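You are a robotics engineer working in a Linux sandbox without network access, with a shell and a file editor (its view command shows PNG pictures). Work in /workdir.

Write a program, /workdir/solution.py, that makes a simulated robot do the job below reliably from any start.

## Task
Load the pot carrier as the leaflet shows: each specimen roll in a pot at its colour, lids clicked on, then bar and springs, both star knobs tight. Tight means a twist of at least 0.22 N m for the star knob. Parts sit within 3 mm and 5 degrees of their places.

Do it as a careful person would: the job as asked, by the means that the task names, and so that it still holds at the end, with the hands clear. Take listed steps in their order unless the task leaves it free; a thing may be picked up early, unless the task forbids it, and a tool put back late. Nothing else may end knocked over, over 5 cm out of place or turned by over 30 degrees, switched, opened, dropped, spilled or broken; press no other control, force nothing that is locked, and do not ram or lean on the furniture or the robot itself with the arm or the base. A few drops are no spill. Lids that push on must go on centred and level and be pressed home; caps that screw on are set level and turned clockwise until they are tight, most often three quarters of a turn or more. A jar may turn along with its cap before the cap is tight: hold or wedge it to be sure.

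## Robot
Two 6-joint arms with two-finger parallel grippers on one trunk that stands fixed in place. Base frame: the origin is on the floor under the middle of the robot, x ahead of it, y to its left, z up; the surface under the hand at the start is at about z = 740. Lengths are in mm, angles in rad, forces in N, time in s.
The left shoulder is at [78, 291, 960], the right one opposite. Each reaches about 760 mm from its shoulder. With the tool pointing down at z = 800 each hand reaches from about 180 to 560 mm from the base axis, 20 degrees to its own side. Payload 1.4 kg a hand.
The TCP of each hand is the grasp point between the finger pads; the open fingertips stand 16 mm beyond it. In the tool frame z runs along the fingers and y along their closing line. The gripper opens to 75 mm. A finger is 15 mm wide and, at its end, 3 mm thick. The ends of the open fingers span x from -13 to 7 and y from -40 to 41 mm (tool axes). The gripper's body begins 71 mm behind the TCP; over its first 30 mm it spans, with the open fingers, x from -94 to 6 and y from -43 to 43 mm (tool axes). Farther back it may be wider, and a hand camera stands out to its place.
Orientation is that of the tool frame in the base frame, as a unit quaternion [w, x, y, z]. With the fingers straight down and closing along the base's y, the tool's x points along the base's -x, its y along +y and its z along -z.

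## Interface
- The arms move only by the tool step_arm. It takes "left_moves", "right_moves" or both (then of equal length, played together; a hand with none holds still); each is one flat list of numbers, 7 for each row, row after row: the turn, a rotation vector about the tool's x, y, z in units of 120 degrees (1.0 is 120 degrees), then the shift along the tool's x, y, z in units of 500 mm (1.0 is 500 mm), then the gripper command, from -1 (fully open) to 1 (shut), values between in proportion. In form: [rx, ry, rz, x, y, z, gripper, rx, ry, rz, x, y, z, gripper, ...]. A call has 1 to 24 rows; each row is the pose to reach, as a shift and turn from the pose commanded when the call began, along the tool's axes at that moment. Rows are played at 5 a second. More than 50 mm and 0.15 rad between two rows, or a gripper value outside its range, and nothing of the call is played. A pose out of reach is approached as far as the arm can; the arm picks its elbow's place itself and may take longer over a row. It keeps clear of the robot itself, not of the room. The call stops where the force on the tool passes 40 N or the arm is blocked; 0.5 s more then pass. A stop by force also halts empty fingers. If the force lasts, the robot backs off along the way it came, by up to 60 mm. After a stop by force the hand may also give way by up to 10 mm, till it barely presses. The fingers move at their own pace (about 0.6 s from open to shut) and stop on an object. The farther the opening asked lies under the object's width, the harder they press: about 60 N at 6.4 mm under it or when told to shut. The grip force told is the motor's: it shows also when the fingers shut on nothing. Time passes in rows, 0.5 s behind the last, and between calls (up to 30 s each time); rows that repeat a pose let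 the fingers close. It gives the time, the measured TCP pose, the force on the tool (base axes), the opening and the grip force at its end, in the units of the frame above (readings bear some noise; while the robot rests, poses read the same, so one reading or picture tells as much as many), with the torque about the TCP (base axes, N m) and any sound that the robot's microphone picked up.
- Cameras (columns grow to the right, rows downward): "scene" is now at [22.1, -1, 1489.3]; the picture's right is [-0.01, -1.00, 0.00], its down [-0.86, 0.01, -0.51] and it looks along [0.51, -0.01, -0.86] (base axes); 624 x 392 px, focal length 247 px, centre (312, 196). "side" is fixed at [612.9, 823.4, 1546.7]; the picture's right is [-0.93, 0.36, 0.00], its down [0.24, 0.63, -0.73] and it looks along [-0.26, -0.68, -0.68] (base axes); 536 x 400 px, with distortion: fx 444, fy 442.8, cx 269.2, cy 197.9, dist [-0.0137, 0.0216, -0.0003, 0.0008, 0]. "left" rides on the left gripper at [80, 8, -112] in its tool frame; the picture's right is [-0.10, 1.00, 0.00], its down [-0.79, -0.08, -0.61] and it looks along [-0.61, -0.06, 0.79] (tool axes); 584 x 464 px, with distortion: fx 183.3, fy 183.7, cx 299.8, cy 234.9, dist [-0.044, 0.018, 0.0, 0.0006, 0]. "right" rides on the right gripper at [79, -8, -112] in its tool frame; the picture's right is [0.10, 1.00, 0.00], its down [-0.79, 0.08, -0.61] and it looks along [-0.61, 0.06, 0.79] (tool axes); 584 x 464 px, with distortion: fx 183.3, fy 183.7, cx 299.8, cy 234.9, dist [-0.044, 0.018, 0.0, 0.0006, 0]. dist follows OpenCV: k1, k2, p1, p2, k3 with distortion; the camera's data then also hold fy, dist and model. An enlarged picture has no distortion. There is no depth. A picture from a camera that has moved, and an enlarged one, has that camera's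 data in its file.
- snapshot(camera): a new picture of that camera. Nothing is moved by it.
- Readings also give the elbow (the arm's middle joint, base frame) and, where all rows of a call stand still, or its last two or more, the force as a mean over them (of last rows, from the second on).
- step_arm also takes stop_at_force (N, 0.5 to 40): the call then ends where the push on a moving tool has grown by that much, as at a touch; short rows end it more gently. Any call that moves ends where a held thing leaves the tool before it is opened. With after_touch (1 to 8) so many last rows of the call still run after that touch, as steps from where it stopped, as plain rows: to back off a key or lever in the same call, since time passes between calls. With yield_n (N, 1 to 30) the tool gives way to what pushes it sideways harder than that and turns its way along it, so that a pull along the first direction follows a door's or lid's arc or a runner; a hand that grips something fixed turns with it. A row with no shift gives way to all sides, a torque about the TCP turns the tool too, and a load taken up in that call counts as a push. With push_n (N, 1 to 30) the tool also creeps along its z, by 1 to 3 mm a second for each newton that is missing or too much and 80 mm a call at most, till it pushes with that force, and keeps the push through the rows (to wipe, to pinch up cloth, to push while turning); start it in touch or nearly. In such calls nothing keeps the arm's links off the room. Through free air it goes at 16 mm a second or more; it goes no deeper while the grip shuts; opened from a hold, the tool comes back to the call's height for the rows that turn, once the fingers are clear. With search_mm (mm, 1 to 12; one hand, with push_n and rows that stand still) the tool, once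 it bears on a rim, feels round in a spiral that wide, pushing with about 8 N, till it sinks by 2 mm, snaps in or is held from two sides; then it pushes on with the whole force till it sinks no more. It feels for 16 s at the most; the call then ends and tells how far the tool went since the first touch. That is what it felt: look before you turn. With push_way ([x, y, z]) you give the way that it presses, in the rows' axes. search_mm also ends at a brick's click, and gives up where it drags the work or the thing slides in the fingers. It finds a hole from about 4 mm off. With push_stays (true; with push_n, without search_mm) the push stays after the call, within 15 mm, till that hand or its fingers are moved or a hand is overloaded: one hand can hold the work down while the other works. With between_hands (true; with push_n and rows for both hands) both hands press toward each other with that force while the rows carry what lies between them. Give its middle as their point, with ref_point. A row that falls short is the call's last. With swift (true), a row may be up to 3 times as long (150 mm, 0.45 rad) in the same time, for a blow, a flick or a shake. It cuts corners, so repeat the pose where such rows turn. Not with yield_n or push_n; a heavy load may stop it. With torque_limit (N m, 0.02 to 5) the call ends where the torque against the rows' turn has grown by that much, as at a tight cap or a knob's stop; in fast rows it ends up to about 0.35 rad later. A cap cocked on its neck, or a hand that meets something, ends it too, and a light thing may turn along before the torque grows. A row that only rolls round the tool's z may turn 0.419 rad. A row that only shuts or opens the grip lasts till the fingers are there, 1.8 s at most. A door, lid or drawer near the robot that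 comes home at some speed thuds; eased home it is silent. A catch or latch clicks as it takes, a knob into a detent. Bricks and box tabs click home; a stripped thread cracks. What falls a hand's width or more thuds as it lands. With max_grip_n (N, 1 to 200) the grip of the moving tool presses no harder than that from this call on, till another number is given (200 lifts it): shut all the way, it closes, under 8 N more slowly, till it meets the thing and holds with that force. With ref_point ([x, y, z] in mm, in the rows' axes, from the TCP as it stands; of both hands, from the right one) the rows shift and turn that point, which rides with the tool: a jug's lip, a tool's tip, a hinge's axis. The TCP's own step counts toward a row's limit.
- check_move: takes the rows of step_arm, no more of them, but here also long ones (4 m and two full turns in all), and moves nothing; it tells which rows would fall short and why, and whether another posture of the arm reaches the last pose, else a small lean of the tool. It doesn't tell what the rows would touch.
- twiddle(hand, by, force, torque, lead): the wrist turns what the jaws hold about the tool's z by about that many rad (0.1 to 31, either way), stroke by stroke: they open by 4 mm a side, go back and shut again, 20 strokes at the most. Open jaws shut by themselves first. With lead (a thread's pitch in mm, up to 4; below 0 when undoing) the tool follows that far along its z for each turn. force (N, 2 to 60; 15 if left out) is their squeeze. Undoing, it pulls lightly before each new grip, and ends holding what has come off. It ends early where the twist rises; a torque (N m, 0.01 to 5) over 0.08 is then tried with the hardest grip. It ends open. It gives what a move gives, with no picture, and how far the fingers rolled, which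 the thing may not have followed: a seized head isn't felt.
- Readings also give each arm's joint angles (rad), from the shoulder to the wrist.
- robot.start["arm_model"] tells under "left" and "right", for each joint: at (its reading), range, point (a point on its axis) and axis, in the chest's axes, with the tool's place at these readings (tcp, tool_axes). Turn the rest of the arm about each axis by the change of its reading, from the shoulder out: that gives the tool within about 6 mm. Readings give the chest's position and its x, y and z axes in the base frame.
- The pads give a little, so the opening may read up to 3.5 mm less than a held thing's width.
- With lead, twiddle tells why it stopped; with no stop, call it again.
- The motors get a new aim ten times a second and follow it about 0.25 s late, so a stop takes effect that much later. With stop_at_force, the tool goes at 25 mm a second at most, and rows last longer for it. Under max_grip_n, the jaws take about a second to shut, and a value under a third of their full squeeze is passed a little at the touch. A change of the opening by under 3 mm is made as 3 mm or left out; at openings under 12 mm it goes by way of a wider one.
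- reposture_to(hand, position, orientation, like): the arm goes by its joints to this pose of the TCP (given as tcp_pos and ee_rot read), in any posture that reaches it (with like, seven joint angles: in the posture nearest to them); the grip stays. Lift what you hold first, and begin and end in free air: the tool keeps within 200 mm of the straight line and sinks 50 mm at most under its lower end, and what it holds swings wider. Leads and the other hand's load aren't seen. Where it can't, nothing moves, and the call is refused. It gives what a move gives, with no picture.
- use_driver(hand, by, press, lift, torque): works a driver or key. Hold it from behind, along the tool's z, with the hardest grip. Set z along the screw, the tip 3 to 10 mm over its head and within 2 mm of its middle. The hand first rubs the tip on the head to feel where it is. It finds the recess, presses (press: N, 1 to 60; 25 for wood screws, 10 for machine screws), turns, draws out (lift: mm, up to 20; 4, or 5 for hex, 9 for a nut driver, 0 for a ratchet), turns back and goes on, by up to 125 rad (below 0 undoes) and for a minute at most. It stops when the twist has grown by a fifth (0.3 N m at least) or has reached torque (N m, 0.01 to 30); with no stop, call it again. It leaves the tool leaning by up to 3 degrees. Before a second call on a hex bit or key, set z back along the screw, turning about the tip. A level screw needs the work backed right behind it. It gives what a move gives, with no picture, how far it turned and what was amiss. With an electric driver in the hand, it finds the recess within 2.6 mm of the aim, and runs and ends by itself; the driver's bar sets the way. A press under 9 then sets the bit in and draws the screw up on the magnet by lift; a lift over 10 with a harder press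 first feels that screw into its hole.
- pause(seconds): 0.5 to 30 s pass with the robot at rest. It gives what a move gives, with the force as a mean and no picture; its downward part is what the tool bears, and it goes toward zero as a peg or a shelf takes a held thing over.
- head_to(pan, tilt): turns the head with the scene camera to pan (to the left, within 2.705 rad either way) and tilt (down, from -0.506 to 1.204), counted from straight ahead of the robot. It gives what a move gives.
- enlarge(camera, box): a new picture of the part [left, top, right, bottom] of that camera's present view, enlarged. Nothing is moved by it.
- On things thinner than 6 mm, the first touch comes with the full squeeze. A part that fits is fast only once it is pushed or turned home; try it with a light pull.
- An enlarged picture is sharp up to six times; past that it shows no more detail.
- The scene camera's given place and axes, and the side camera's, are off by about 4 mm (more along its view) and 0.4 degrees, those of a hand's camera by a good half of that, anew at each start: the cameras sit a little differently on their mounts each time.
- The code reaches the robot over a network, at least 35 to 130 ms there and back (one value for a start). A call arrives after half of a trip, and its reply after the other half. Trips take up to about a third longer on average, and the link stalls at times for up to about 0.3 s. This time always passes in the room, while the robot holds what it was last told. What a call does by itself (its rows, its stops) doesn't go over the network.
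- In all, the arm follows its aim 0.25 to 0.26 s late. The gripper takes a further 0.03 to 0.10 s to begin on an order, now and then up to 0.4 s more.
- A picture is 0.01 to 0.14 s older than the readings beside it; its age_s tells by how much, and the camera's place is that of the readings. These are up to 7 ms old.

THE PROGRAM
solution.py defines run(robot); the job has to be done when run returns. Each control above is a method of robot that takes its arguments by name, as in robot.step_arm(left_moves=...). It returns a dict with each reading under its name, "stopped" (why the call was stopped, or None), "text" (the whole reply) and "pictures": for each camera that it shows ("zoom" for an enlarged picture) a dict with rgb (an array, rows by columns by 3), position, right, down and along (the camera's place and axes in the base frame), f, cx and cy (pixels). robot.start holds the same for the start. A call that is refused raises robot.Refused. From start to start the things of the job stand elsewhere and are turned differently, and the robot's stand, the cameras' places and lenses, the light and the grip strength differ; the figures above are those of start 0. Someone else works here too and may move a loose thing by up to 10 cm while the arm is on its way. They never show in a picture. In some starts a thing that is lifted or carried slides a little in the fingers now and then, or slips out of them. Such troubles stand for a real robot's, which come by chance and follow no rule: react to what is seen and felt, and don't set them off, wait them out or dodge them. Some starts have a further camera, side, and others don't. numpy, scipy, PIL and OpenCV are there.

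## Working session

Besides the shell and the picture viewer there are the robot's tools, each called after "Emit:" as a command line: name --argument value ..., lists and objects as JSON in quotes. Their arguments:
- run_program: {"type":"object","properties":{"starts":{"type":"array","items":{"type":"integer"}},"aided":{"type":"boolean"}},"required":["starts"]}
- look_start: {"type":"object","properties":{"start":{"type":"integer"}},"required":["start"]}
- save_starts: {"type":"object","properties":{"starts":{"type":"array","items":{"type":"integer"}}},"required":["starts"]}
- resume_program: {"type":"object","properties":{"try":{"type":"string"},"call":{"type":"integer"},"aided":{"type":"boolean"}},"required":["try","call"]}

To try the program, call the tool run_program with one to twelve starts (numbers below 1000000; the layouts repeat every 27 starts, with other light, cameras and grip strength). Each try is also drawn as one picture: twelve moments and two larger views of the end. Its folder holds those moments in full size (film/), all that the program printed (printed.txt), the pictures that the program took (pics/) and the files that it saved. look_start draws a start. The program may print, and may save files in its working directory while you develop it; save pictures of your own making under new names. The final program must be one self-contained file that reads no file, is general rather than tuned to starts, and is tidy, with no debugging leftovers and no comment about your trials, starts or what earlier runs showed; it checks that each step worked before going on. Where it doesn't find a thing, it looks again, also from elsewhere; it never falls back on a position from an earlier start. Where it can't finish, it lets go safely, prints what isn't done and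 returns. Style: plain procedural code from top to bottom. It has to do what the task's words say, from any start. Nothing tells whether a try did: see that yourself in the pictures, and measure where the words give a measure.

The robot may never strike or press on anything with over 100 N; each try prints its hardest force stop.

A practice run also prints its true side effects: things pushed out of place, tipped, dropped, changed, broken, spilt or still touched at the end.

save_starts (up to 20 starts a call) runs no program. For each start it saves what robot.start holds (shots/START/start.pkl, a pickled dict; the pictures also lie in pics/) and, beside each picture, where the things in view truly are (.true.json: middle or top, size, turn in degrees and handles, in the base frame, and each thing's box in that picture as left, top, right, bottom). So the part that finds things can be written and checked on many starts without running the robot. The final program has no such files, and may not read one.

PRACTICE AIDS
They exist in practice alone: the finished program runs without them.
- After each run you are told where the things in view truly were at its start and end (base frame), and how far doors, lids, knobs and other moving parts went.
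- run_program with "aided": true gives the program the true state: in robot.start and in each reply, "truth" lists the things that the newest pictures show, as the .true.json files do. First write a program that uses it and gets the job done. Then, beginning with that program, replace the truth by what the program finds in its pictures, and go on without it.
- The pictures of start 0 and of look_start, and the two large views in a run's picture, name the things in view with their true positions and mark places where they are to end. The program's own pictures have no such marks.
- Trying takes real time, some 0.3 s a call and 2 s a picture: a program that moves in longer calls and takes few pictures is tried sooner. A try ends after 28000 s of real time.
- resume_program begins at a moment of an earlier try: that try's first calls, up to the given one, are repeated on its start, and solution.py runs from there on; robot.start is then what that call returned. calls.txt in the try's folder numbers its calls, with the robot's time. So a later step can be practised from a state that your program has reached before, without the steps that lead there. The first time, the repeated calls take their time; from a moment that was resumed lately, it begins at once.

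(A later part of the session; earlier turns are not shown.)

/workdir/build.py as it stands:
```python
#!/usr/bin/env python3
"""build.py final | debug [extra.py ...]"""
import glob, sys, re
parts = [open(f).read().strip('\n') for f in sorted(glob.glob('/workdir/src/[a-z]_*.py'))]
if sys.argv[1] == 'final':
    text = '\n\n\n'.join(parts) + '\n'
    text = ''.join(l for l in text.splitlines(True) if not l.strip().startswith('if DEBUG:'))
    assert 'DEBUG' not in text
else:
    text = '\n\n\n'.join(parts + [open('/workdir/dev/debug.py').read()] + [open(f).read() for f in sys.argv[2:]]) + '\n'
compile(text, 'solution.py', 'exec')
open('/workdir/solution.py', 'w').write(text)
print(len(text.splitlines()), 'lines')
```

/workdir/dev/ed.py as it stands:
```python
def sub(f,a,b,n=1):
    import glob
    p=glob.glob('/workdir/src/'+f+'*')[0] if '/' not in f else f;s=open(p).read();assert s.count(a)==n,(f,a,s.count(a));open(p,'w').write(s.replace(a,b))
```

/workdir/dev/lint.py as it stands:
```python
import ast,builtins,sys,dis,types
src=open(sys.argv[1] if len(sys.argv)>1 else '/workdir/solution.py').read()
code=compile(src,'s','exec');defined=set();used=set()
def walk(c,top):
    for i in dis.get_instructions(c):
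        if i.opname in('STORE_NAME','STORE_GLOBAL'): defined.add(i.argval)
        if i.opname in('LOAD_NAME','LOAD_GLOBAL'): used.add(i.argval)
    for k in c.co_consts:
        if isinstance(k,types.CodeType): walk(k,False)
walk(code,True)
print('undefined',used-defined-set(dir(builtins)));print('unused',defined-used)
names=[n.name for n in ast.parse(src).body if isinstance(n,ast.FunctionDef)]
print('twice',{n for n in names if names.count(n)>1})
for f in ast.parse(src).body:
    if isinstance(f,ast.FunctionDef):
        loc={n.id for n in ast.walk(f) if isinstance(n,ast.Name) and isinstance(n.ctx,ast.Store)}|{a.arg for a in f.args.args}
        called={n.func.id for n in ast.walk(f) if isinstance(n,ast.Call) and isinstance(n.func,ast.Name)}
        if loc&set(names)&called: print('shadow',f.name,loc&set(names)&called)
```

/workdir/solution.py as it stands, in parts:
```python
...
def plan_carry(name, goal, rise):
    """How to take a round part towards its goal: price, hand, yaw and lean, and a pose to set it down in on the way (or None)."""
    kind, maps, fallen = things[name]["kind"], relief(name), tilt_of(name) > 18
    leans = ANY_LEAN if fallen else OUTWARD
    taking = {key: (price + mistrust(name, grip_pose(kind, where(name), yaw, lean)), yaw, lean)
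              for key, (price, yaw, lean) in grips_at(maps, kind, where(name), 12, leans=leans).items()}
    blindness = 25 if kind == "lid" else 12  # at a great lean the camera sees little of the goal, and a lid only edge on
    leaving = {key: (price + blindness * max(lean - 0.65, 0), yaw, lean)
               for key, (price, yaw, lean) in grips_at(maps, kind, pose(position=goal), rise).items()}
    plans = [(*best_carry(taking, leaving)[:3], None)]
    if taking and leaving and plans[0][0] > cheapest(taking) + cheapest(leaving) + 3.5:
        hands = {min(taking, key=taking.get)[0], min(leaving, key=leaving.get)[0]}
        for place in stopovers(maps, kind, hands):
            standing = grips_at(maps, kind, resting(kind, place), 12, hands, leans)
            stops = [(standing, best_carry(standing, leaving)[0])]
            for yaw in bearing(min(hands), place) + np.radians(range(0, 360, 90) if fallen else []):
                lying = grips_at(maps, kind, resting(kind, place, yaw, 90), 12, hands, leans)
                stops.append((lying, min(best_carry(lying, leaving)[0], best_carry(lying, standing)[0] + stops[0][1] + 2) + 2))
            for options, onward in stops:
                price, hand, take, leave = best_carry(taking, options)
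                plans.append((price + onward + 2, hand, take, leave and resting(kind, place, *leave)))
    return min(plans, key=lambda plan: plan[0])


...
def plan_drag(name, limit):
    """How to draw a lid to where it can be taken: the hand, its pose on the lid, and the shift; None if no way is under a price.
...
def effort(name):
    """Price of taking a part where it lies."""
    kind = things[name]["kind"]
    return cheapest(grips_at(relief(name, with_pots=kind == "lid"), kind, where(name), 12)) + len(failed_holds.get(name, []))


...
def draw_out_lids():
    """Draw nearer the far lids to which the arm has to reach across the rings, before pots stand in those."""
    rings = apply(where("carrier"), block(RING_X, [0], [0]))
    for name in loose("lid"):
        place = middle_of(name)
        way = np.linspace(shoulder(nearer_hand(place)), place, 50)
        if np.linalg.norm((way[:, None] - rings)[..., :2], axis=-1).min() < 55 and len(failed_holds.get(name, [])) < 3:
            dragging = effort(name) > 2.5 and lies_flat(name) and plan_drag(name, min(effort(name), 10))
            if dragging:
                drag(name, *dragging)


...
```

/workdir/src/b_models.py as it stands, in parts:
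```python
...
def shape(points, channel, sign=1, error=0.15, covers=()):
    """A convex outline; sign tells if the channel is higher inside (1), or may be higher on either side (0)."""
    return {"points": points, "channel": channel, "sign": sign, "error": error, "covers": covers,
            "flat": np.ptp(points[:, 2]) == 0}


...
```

View /workdir/m.png

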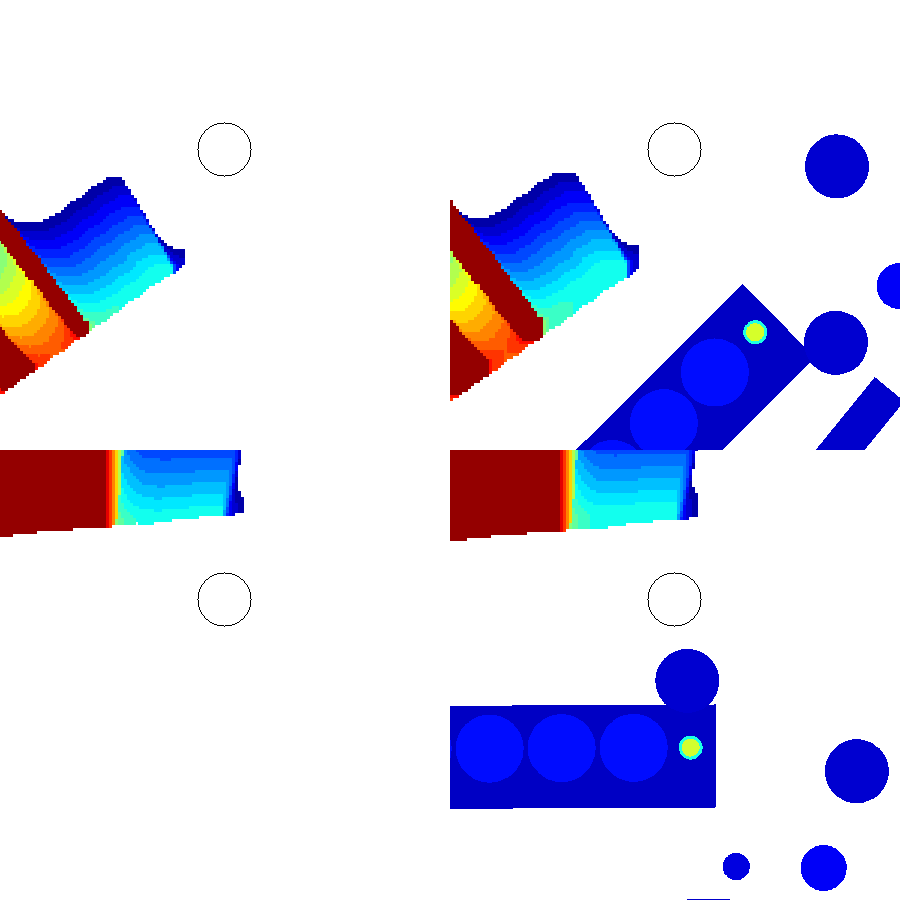

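```bash
cd /workdir; ls runs/026_start77 | grep -v '^[vf][0-9]' | head -50; ls shots/23 shots/23/pics; cat src/d_search.py
```

```text
c014.png
c040.png
c042.png
c231.png
calls.txt
cp_load_bar0.pkl
cp_load_knob-165.pkl
cp_load_knob165.pkl
cp_load_lid-108.pkl
cp_load_lid-36.pkl
cp_load_lid108.pkl
cp_load_lid36.pkl
cp_load_pot-108.pkl
cp_load_pot-36.pkl
cp_load_pot108.pkl
cp_load_pot36.pkl
cp_load_roll-108.pkl
cp_load_roll-36.pkl
cp_load_roll108.pkl
cp_load_roll36.pkl
cp_load_spring-165.pkl
cp_load_spring165.pkl
cp_tighten_knob-165.pkl
cp_tighten_knob165.pkl
film
film.png
joints.txt
log.txt
pics
printed.txt
solution.py
shots/23:
pics
start.pkl

shots/23/pics:
000_left.json
000_left.png
000_left.true.json
000_right.json
000_right.png
000_right.true.json
000_scene.json
000_scene.png
000_scene.true.json
000_side.json
000_side.png
000_side.true.json
# ----------------------------------------------------------------------------
# Searching the bench for parts whose place is not known
# ----------------------------------------------------------------------------

CELL = 3.0
BENCH = np.stack(np.meshgrid(np.arange(0, 1050, CELL), np.arange(-810, 930, CELL), indexing="ij"), -1)
SPOT = {"pot": (20, 79), "lid": (27, 10), "roll": (17, 35), "spring": (9, 10), "knob": (17, 20)}  # radius, height
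FILL = {"pot": 0.55, "lid": 0.3, "roll": 0.15, "spring": 0.1, "knob": 0.5}  # least strength of the channel inside the outline
PROOF = {"carrier": 0.87, "bar": 0.7, "pot": 0.8, "lid": 0.75, "roll": 0.55, "spring": 0.9, "knob": 0.89}  # least share of it found
BENCH_FRONT = -235.0  # nearer to the robot than this, counted from the carrier, the pictures show the floor

room = {}  # heights of the things on the bench that are not parts of the job


def from_above(views, name, height):
    """A channel of these pictures, laid out on the bench's grid at a height over it; NaN where none shows it."""
    cells = np.dstack([BENCH, np.full(BENCH.shape[:2], TABLE + height)])
    total, weight = np.zeros(BENCH.shape[:2]), np.zeros(BENCH.shape[:2])
    for view in views:
        local = apply(inverse(camera_frame(view)[0]), cells)
        pixels = to_pixels(view, local)
        sharpness = view["focal"][0] / np.maximum(local[..., 2], 45)
        seen = in_picture(view, pixels) & (local[..., 2] > 45) & (sharpness > 0.2) & (sample_at(robot_mask(view), pixels) == 0)
        total += seen * sharpness**4 * sample_at(channel(view, name), pixels)
        weight += seen * sharpness**4
    return np.where(weight > 0, total / np.maximum(weight, 1e-9), np.nan).astype(np.float32)


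def spots(views, name, radius, height, least, near=(0, 0), reach=np.inf):
    """Places within reach of another where a channel shows a patch of about this radius, the clearest first."""
    image = from_above(views, name, height)
    known = np.isfinite(image).astype(np.float32)
    inner, outer = (cv2.GaussianBlur(np.nan_to_num(image), (0, 0), width * radius / CELL)
                    / np.maximum(cv2.GaussianBlur(known, (0, 0), width * radius / CELL), 0.01) for width in (0.55, 1.3))
    strength = (inner - outer) * known
    peaks = (strength > least) & (strength == cv2.dilate(strength, np.ones((5, 5)))) & (np.linalg.norm(BENCH - near[:2], axis=-1) < reach)
    return BENCH[peaks][np.argsort(-strength[peaks])]


def carrier_guesses(views):
    """Poses and label colours for which three or four coloured patches stand in a row like the labels."""
    patches = [(colour, place) for colour in COLOURS for place in spots(views, colour, 10, PLATE_TOP, 0.03)[:20]]
    guesses = []
    for (_, first), (_, second) in itertools.permutations(patches, 2):
        span, along = np.linalg.norm(second - first), unit(second - first)
        steps = round(span / 72)
        if steps not in (2, 3) or abs(span - 72 * steps) > 9 or along[0] * first[1] - along[1] * first[0] < 0:
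            continue
        for start in range(4 - steps):
            slots = (first + second) / 2 + np.outer(np.arange(4) - start - steps / 2, 72 * along)
            nearest = [min((np.linalg.norm(place - slot), colour) for colour, place in patches) for slot in slots]
            colours = [colour if miss < 9 else None for miss, colour in nearest]
            absent = [colour for colour in COLOURS if colour not in colours]
            if len(absent) == colours.count(None) < 2:
                frame = on_bench(slots.mean(0), np.arctan2(along[1], along[0])) @ shift(y=-LABEL_Y)
                guesses.append((len(absent), frame, [colour or absent[0] for colour in colours]))
    return [guess[1:] for guess in sorted(guesses, key=lambda guess: guess[0])[:12]]


def bar_guesses(views):
    """The poses at which a red strip as long as the bar stands out most."""
    image = np.nan_to_num(from_above(views, "red", 10))
    offsets = np.stack(np.meshgrid(*[np.arange(-68, 69) * CELL] * 2, indexing="ij"), -1)
    best = []
    for yaw in np.radians(np.arange(-180, 0, 2)):
        along, across = np.abs(offsets @ turn(2, yaw)[:2, :2]).transpose(2, 0, 1)
        inside, around = (along < 182) & (across < 14), (along < 200) & (across < 30)
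        kernel = (inside / inside.sum() - 0.7 * (around & ~inside) / (around & ~inside).sum()).astype(np.float32)
        strength = cv2.filter2D(np.minimum(image, 0.35), -1, kernel, borderType=cv2.BORDER_CONSTANT)
        best.append((strength.max(), on_bench(BENCH.reshape(-1, 2)[strength.argmax()], yaw)))
    return [(frame, ()) for _, frame in sorted(best, key=lambda entry: -entry[0])[:2]]


def colour_at(view, pixels):
    """The strength and the name of the colour that shows most at these pixels."""
    return max((np.percentile(sample_at(channel(view, colour), pixels), 70), colour) for colour in COLOURS)


def slide_to_fit(view, name, spread):
    """Slide a part over the bench to where its first outline fits a picture best; returns that fit's score and pose."""
    for line in visible_outlines(view, [name])[:1]:
        if len(line["depth"]) > 0.5 * line["total"]:
            slope = line["slopes"].mean(0)[:2].T
            move, score = best_move(view, line, slope @ slope.T * spread**2)
            inside = (line["pixels"] + line["pixels"].mean(0)) / 2 + move
            score *= min(1.0, 0.55 + 0.5 * len(line["depth"]) / line["total"])
            filling, least = (line["shape"]["channel"], FILL[things[name]["kind"]]) if line["shape"]["sign"] else ("strange", 0.3)
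            score *= min(1.0, np.median(sample_at(channel(view, filling), inside)) / least)
            if things[name]["kind"] == "roll":
                outside = line["pixels"] + move + line["normals"] * (3 + 6 * view["focal"][0] / line["depth"].mean())
                score -= 0.5 * np.mean(sample_at(channel(view, "busy"), outside) > 0.22)
                score *= colour_at(view, inside)[1] in things[name]["colours"]
            return score, shift(*np.linalg.solve(slope, move)) @ where(name)
    return 0.0, where(name)


def mark_strange(view):
    """Give a picture a channel for all that is neither plain bench nor a known part."""
    known, camera = np.zeros(view["size"][::-1], np.uint8), inverse(camera_frame(view)[0])
    for name in things:
        for solid in things[name]["solids"]:
            paint(known, view, apply(camera @ where(name), corners_of(solid, 3)))
    view["channels"]["strange"] = np.clip(np.maximum(channel(view, "busy"), channel(view, "dark")), 0, 0.5) * (known == 0)


def best_views(views, place, count):
    """The pictures that show a place largest and are not hidden there."""
    ranked = []
    for number, view in enumerate(views):
        local = apply(inverse(camera_frame(view)[0]), [place])
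        pixels, sharpness = to_pixels(view, local), view["focal"][0] / max(local[0, 2], 45)
        if local[0, 2] > 45 and in_picture(view, pixels).all() and sample_at(robot_mask(view), pixels)[0] == 0:
            ranked.append((sharpness * (1 if in_picture(view, pixels, 35 * sharpness).all() else 0.5), number))
    return [views[number] for _, number in sorted(ranked, reverse=True)[:count]]


def part_guesses(views, name, near, spread, tilt):
    """The poses at which the outline of a round part at this tilt fits best, with a liking for those near a place."""
    kind, scored = things[name]["kind"], []
    if tilt == 0:
        places = spots(views, things[name]["shapes"][0]["channel"], *SPOT[kind], 0.03, near, 1.7 * spread)[:40]
    else:
        places = spots(views, "strange" if kind == "pot" else things[name]["shapes"][0]["channel"], 1.3 * SIZE[kind][0], SIZE[kind][0], 0.03, near, 1.7 * spread)
        places = [place for place in places if clutter_round(place) < 0.4][:12]
    for place in places:
        for view, yaw in itertools.product(best_views(views, [*place, TABLE + 20], 2), np.radians(range(0, 360, 15) if tilt % 180 else [0])):
            put(name, None, resting(kind, place, yaw, tilt), np.zeros(6))
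            if stands_free(name):
                score, frame = slide_to_fit(view, name, 6 if tilt == 0 else 0.5 * SIZE[kind][0])
                scored.append((score - 0.4 * max(np.linalg.norm(place - near[:2]) / spread - 1, 0) - 0.3 * clutter_round(place), frame))
    scored.sort(key=lambda entry: -entry[0])
    if DEBUG: VERBOSE and log('  guesses', name, tilt, [(round(float(s), 2), f[:2, 3].round().tolist()) for s, f in scored[:8]])
    return [(frame, things[name]["colours"]) for score, frame in scored[:10 if tilt % 180 else 4] if score > (0.3 if tilt else 0.44)]


def try_guess(views, name):
    """Fit a part to the pictures; returns the share of its main outline that is found, and the evidence of all its outlines."""
    unsettle(name, 5)
    views = best_views(views, middle_of(name), 3) if things[name]["kind"] in SPOT else views
    shares = np.reshape([fit_view(view, [name])[name] for view in views], (-1, 2))
    evidence = sum((line["good"].sum() - 0.4 * len(line["good"])) / line["total"] for view in views for line in view["lines"])
    return shares.prod(1).sum() / max(shares[:, 0].sum(), 0.6), evidence


def search(views, name, kind, colours=(), near=None):
    """Look for a part in these pictures; it joins the known things if it is found. Near a given place it may have fallen over."""
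    for view in views:
        mark_strange(view)
    add_thing(name, kind, np.eye(4), colours)
    if kind not in SPOT:
        guesses = carrier_guesses(views) if kind == "carrier" else bar_guesses(views)
    elif near is None:
        guesses = part_guesses(views, name, where("carrier")[:3, 3], 480, 0)
    else:
        guesses = [guess for tilt in TILTS[kind] for guess in part_guesses(views, name, near, 220, tilt)]
    before, fits = (belief["mean"].copy(), belief["cov"].copy()), []
    for frame, labels in guesses:
        add_thing(name, kind, frame, labels)
        share, evidence = try_guess(views, name)
        if DEBUG: VERBOSE and log('  share', name, round(share, 2), round(evidence, 2), where(name)[:3, 3], where(name)[:3, 2])
        if share > PROOF[kind] * (1 if frame[2, 2] > 0.9 else 0.75) and stands_free(name):
            if near is None:
                return True
            fits.append((evidence + 0.2 * (frame[2, 2] > 0.9), things[name], belief["mean"], belief["cov"]))
        belief["mean"], belief["cov"] = before[0].copy(), before[1].copy()
    if fits:
        _, things[name], belief["mean"], belief["cov"] = max(fits, key=lambda fit: fit[0])
    else:
        del things[name]
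    return bool(fits)


def stands_free(name):
    """Whether a part is within the arms' range and does not stand inside another."""
    kind = things[name]["kind"]
    place = where(name)[:3, 3] if kind == "carrier" else middle_of(name)
    return (distance_from(nearer_hand(place), place) < 820
            and all(solid_distance(solid, apply(inverse(where(other)), place)) > 0.4 * SIZE[kind][0]
                    for other in things if other != name for solid in things[other]["solids"]))


def clutter_round(place):
    """The share of the bench round a place that foreign things took up when all the parts were last accounted for."""
    around = np.vstack([circle(radius, 0, *place[:2], count=12)[:, :2] for radius in (15, 45, 75)])
    return np.mean(sample_at(room["foreign"], ((around - BENCH[0, 0]) / CELL)[:, ::-1]) > 0) if "foreign" in room else 0.0


def map_clutter(views):
    """Heights that anything other than the job's parts can have, from where the bench does not look plain; NaN where unseen."""
    image = from_above(views, "busy", 0)
    eye, own = camera_frame(views[0])[0][:3, 3], np.zeros(image.shape, np.uint8)
    for name in things:
        for solid in things[name]["solids"]:
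            corners = apply(where(name), corners_of(solid, 9))
            shadow = eye[:2] + (corners[:, :2] - eye[:2]) * (eye[2] - TABLE) / np.maximum(eye[2] - corners[:, 2:], 20)
            cv2.fillConvexPoly(own, cv2.convexHull(((shadow - BENCH[0, 0]) / CELL)[:, ::-1].round().astype(np.int32)), 1)
    depth = (BENCH - where("carrier")[:2, 3]) @ where("carrier")[:2, 1]
    busy = ((np.nan_to_num(image) > 0.33) & (own == 0) & (depth > BENCH_FRONT)).astype(np.uint8)
    _, labels, stats, _ = cv2.connectedComponentsWithStats(busy)
    solid = ((stats[:, cv2.CC_STAT_AREA] > 30)[labels] & (busy > 0)).astype(np.uint8)
    solid = cv2.morphologyEx(solid, cv2.MORPH_CLOSE, cv2.getStructuringElement(cv2.MORPH_ELLIPSE, (25, 25)))
    solid = cv2.morphologyEx(solid, cv2.MORPH_OPEN, np.ones((4, 4)))
    heights, standing = np.zeros(image.shape, np.float32), solid > 0
    for height in range(10, int(min(251, eye[2] - TABLE - 30)), 10):
        heights[standing] = height
        shadow = eye[:2] + (BENCH - eye[:2]) * (eye[2] - TABLE) / (eye[2] - TABLE - height)
        standing &= sample_at(solid, ((shadow - BENCH[0, 0]) / CELL)[..., ::-1]) > 0
    return np.where(np.isfinite(image) & (np.linalg.norm(BENCH - eye[:2], axis=-1) < 1.5 * (eye[2] - TABLE)), heights, np.nan)
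```

```bash
cd /workdir; python3 - <<'EOF'
import cv2,numpy as np
a=cv2.imread('shots/23/pics/000_side.png');b=cv2.imread('shots/23/pics/000_scene.png')
a=cv2.resize(a,None,fx=2,fy=2,interpolation=cv2.INTER_CUBIC)
c=cv2.imread('runs/026_start77/c014.png');print(c.shape)
c=cv2.resize(c,None,fx=1072/c.shape[1],fy=1072/c.shape[1],interpolation=cv2.INTER_NEAREST)
cv2.imwrite('m.png',np.vstack([a,c]))
EOF
grep -n "drag\|leant" runs/026_start77/log.txt runs/026_start131/log.txt runs/026_start77/printed.txt | cut -c1-220 | head -20
```

```text
(350, 580, 3)
runs/026_start77/log.txt:241:   drag plan 2.78 (array([-21.3 ,  33.86,   0.  ]), 'behind', 36, 'tilt', np.float64(45.0), array([ -20.,   80.,  -49.,  -74.,  -10., -100.]))
runs/026_start77/log.txt:247:   dragged [-21.77  30.32  -0.1 ] tip [ 17.04 -29.03  12.54]
runs/026_start77/log.txt:286:   drag plan 3.61 (array([-68.78, -13.03,   0.  ]), 'behind', 6, 'tilt', np.float64(45.0), array([ -10.,   76.,  -41.,  -78.,  -10., -100.]))
runs/026_start77/log.txt:292:   dragged [-67.27 -11.06   0.09] tip [ 4.25 -0.63 16.96]
runs/026_start77/log.txt:332:   drag plan 8.13 (array([ -73.95, -153.07,    0.  ]), 'behind', 39, 'tilt', np.float64(55.0), array([  7.,  85., -58., -80.,  12.,  54.]))
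runs/026_start77/log.txt:338:   call 565 t 861.8 left 24 {} F [9.0, 3.0, -3.1] M [0.09, -0.27, 0.07] w 0.3 0.0 None ['the left wrist leant on something, up to 28 N']
runs/026_start77/log.txt:339:   call 566 t 863.5 left 12 {} F [-1.6, 0.0, 1.2] M [0.0, -0.06, 0.04] w 0.3 0.1 stopped in row 6 (left hand): the arm was blocked (hand on something outside); the commanded pose is now the m
runs/026_start77/log.txt:340:   dragged [-28.81 -39.84  28.8 ] tip [12.3  35.41  8.7 ]
runs/026_start77/log.txt:341:   call 567 t 864.5 left 2 {} F [-3.4, 0.5, 1.1] M [0.05, -0.1, 0.02] w 0.3 0.0 None ['the left wrist leant on something, up to 5 N', 'hardest press of base, trunk or arm so far: 42 N']
runs/026_start77/log.txt:342:   call 568 t 866.3 left 6 {} F [-0.2, 0.1, -2.2] M [-0.04, -0.02, -0.03] w 0.3 0.1 None ['the left wrist leant on something, up to 13 N', 'hardest press of base, trunk or arm so far: 42 N']
runs/026_start77/log.txt:354:   drag plan 4.24 None
runs/026_start131/log.txt:246:   drag plan 2.59 (array([-21.31,  33.85,   0.  ]), 'behind', 36, 'tilt', np.float64(45.0), array([ -20.,   80.,  -48.,  -75.,  -10., -100.]))
runs/026_start131/log.txt:252:   dragged [-20.6   30.87   0.84] tip [ 17.83 -28.05  12.02]
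runs/026_start131/log.txt:286:   drag plan 3.49 (array([-68.76, -13.1 ,   0.  ]), 'behind', 6, 'tilt', np.float64(45.0), array([ -10.,   76.,  -40.,  -79.,  -10., -100.]))
runs/026_start131/log.txt:292:   dragged [-76.08  -8.59 -14.84] tip [ 5.13  1.2  17.05]
runs/026_start131/log.txt:298:   drag plan 3.58 (array([-39.47,   6.49,   0.  ]), 'behind', 6, 'tilt', np.float64(45.0), array([-13.,  78., -44., -78.,   3., -87.]))
runs/026_start131/log.txt:311:   drag plan 3.82 (array([-39.47,   6.49,   0.  ]), 'behind', 36, 'tilt', np.float64(55.0), array([-13.,  83., -49., -84.,  27., 111.]))
runs/026_start131/log.txt:317:   dragged [-39.72   7.57   0.06] tip [33.44 -6.48 13.88]
runs/026_start131/log.txt:355:   drag plan 32.87 (array([-71.57, -69.84,   0.  ]), 'behind', 17, 'tilt', np.float64(55.0), array([  9.,  89., -66., -71., -27., -66.]))
runs/026_start131/log.txt:366:   drag plan 32.34 (array([ -56.34, -117.16,    0.  ]), 'behind', 4, 'tilt', np.float64(45.0), array([  9.,  83., -55., -72.,  -3.,  87.]))
```

View /workdir/m.png

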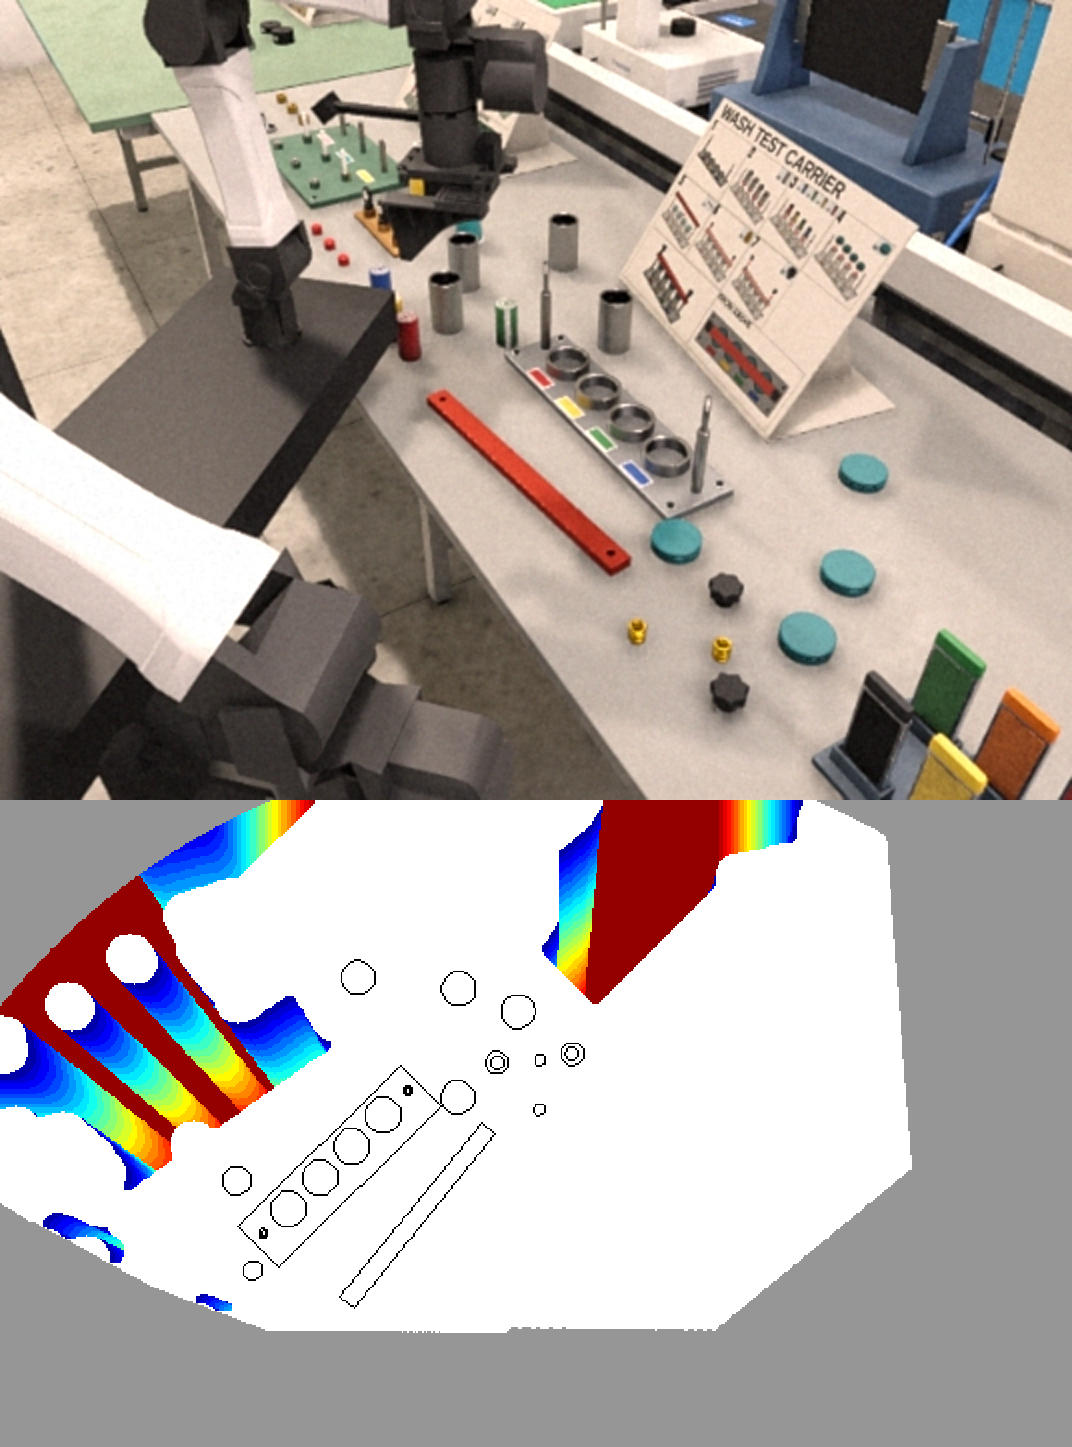

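```bash
cd /workdir; python3 - <<'EOF'
exec(open('dev/ed.py').read())
sub('i_job','plan_drag(name, min(effort(name), 10))','plan_drag(name, effort(name))')
sub('e_plan','blindness = 25 if kind == "lid" else 12','blindness = 35 if kind == "lid" else 12')
EOF
./build.py final && python3 dev/lint.py; ./build.py debug; wc -l solution.py; cat dev/runstat.py
```

```text
2253 lines
undefined set()
unused {'run'}
twice set()
2362 lines
2362 solution.py
import sys,glob,re,collections,numpy as np
for d in sorted(glob.glob(f'/workdir/runs/{sys.argv[1]}*')):
    try: L=open(d+'/log.txt').read().split('\n')
    except OSError: continue
    st=[(int(l.split()[1]),float(l.split()[2])) for l in L if l.startswith('   settle')]
    pk=[];n=0
    for l in L:
        if l.startswith('   peck'): n+=1
        if l.startswith('placed'): pk.append(l.split()[1][0]+str(n) if 'roll' not in l else 'r'+str(n));n=0
    if st: print(d[-8:],'settle n',len(st),'att %.1f'%np.mean([s[0] for s in st]),'fail',sum(s[0]==6 for s in st),'>1.5:',sum(s[1]>1.5 and s[0]==6 for s in st),' '.join(pk),'mish',sum(l.startswith('MISHAP') for l in L),[l.split()[2] for l in L if l.startswith('checkpoint')][-1:])
```

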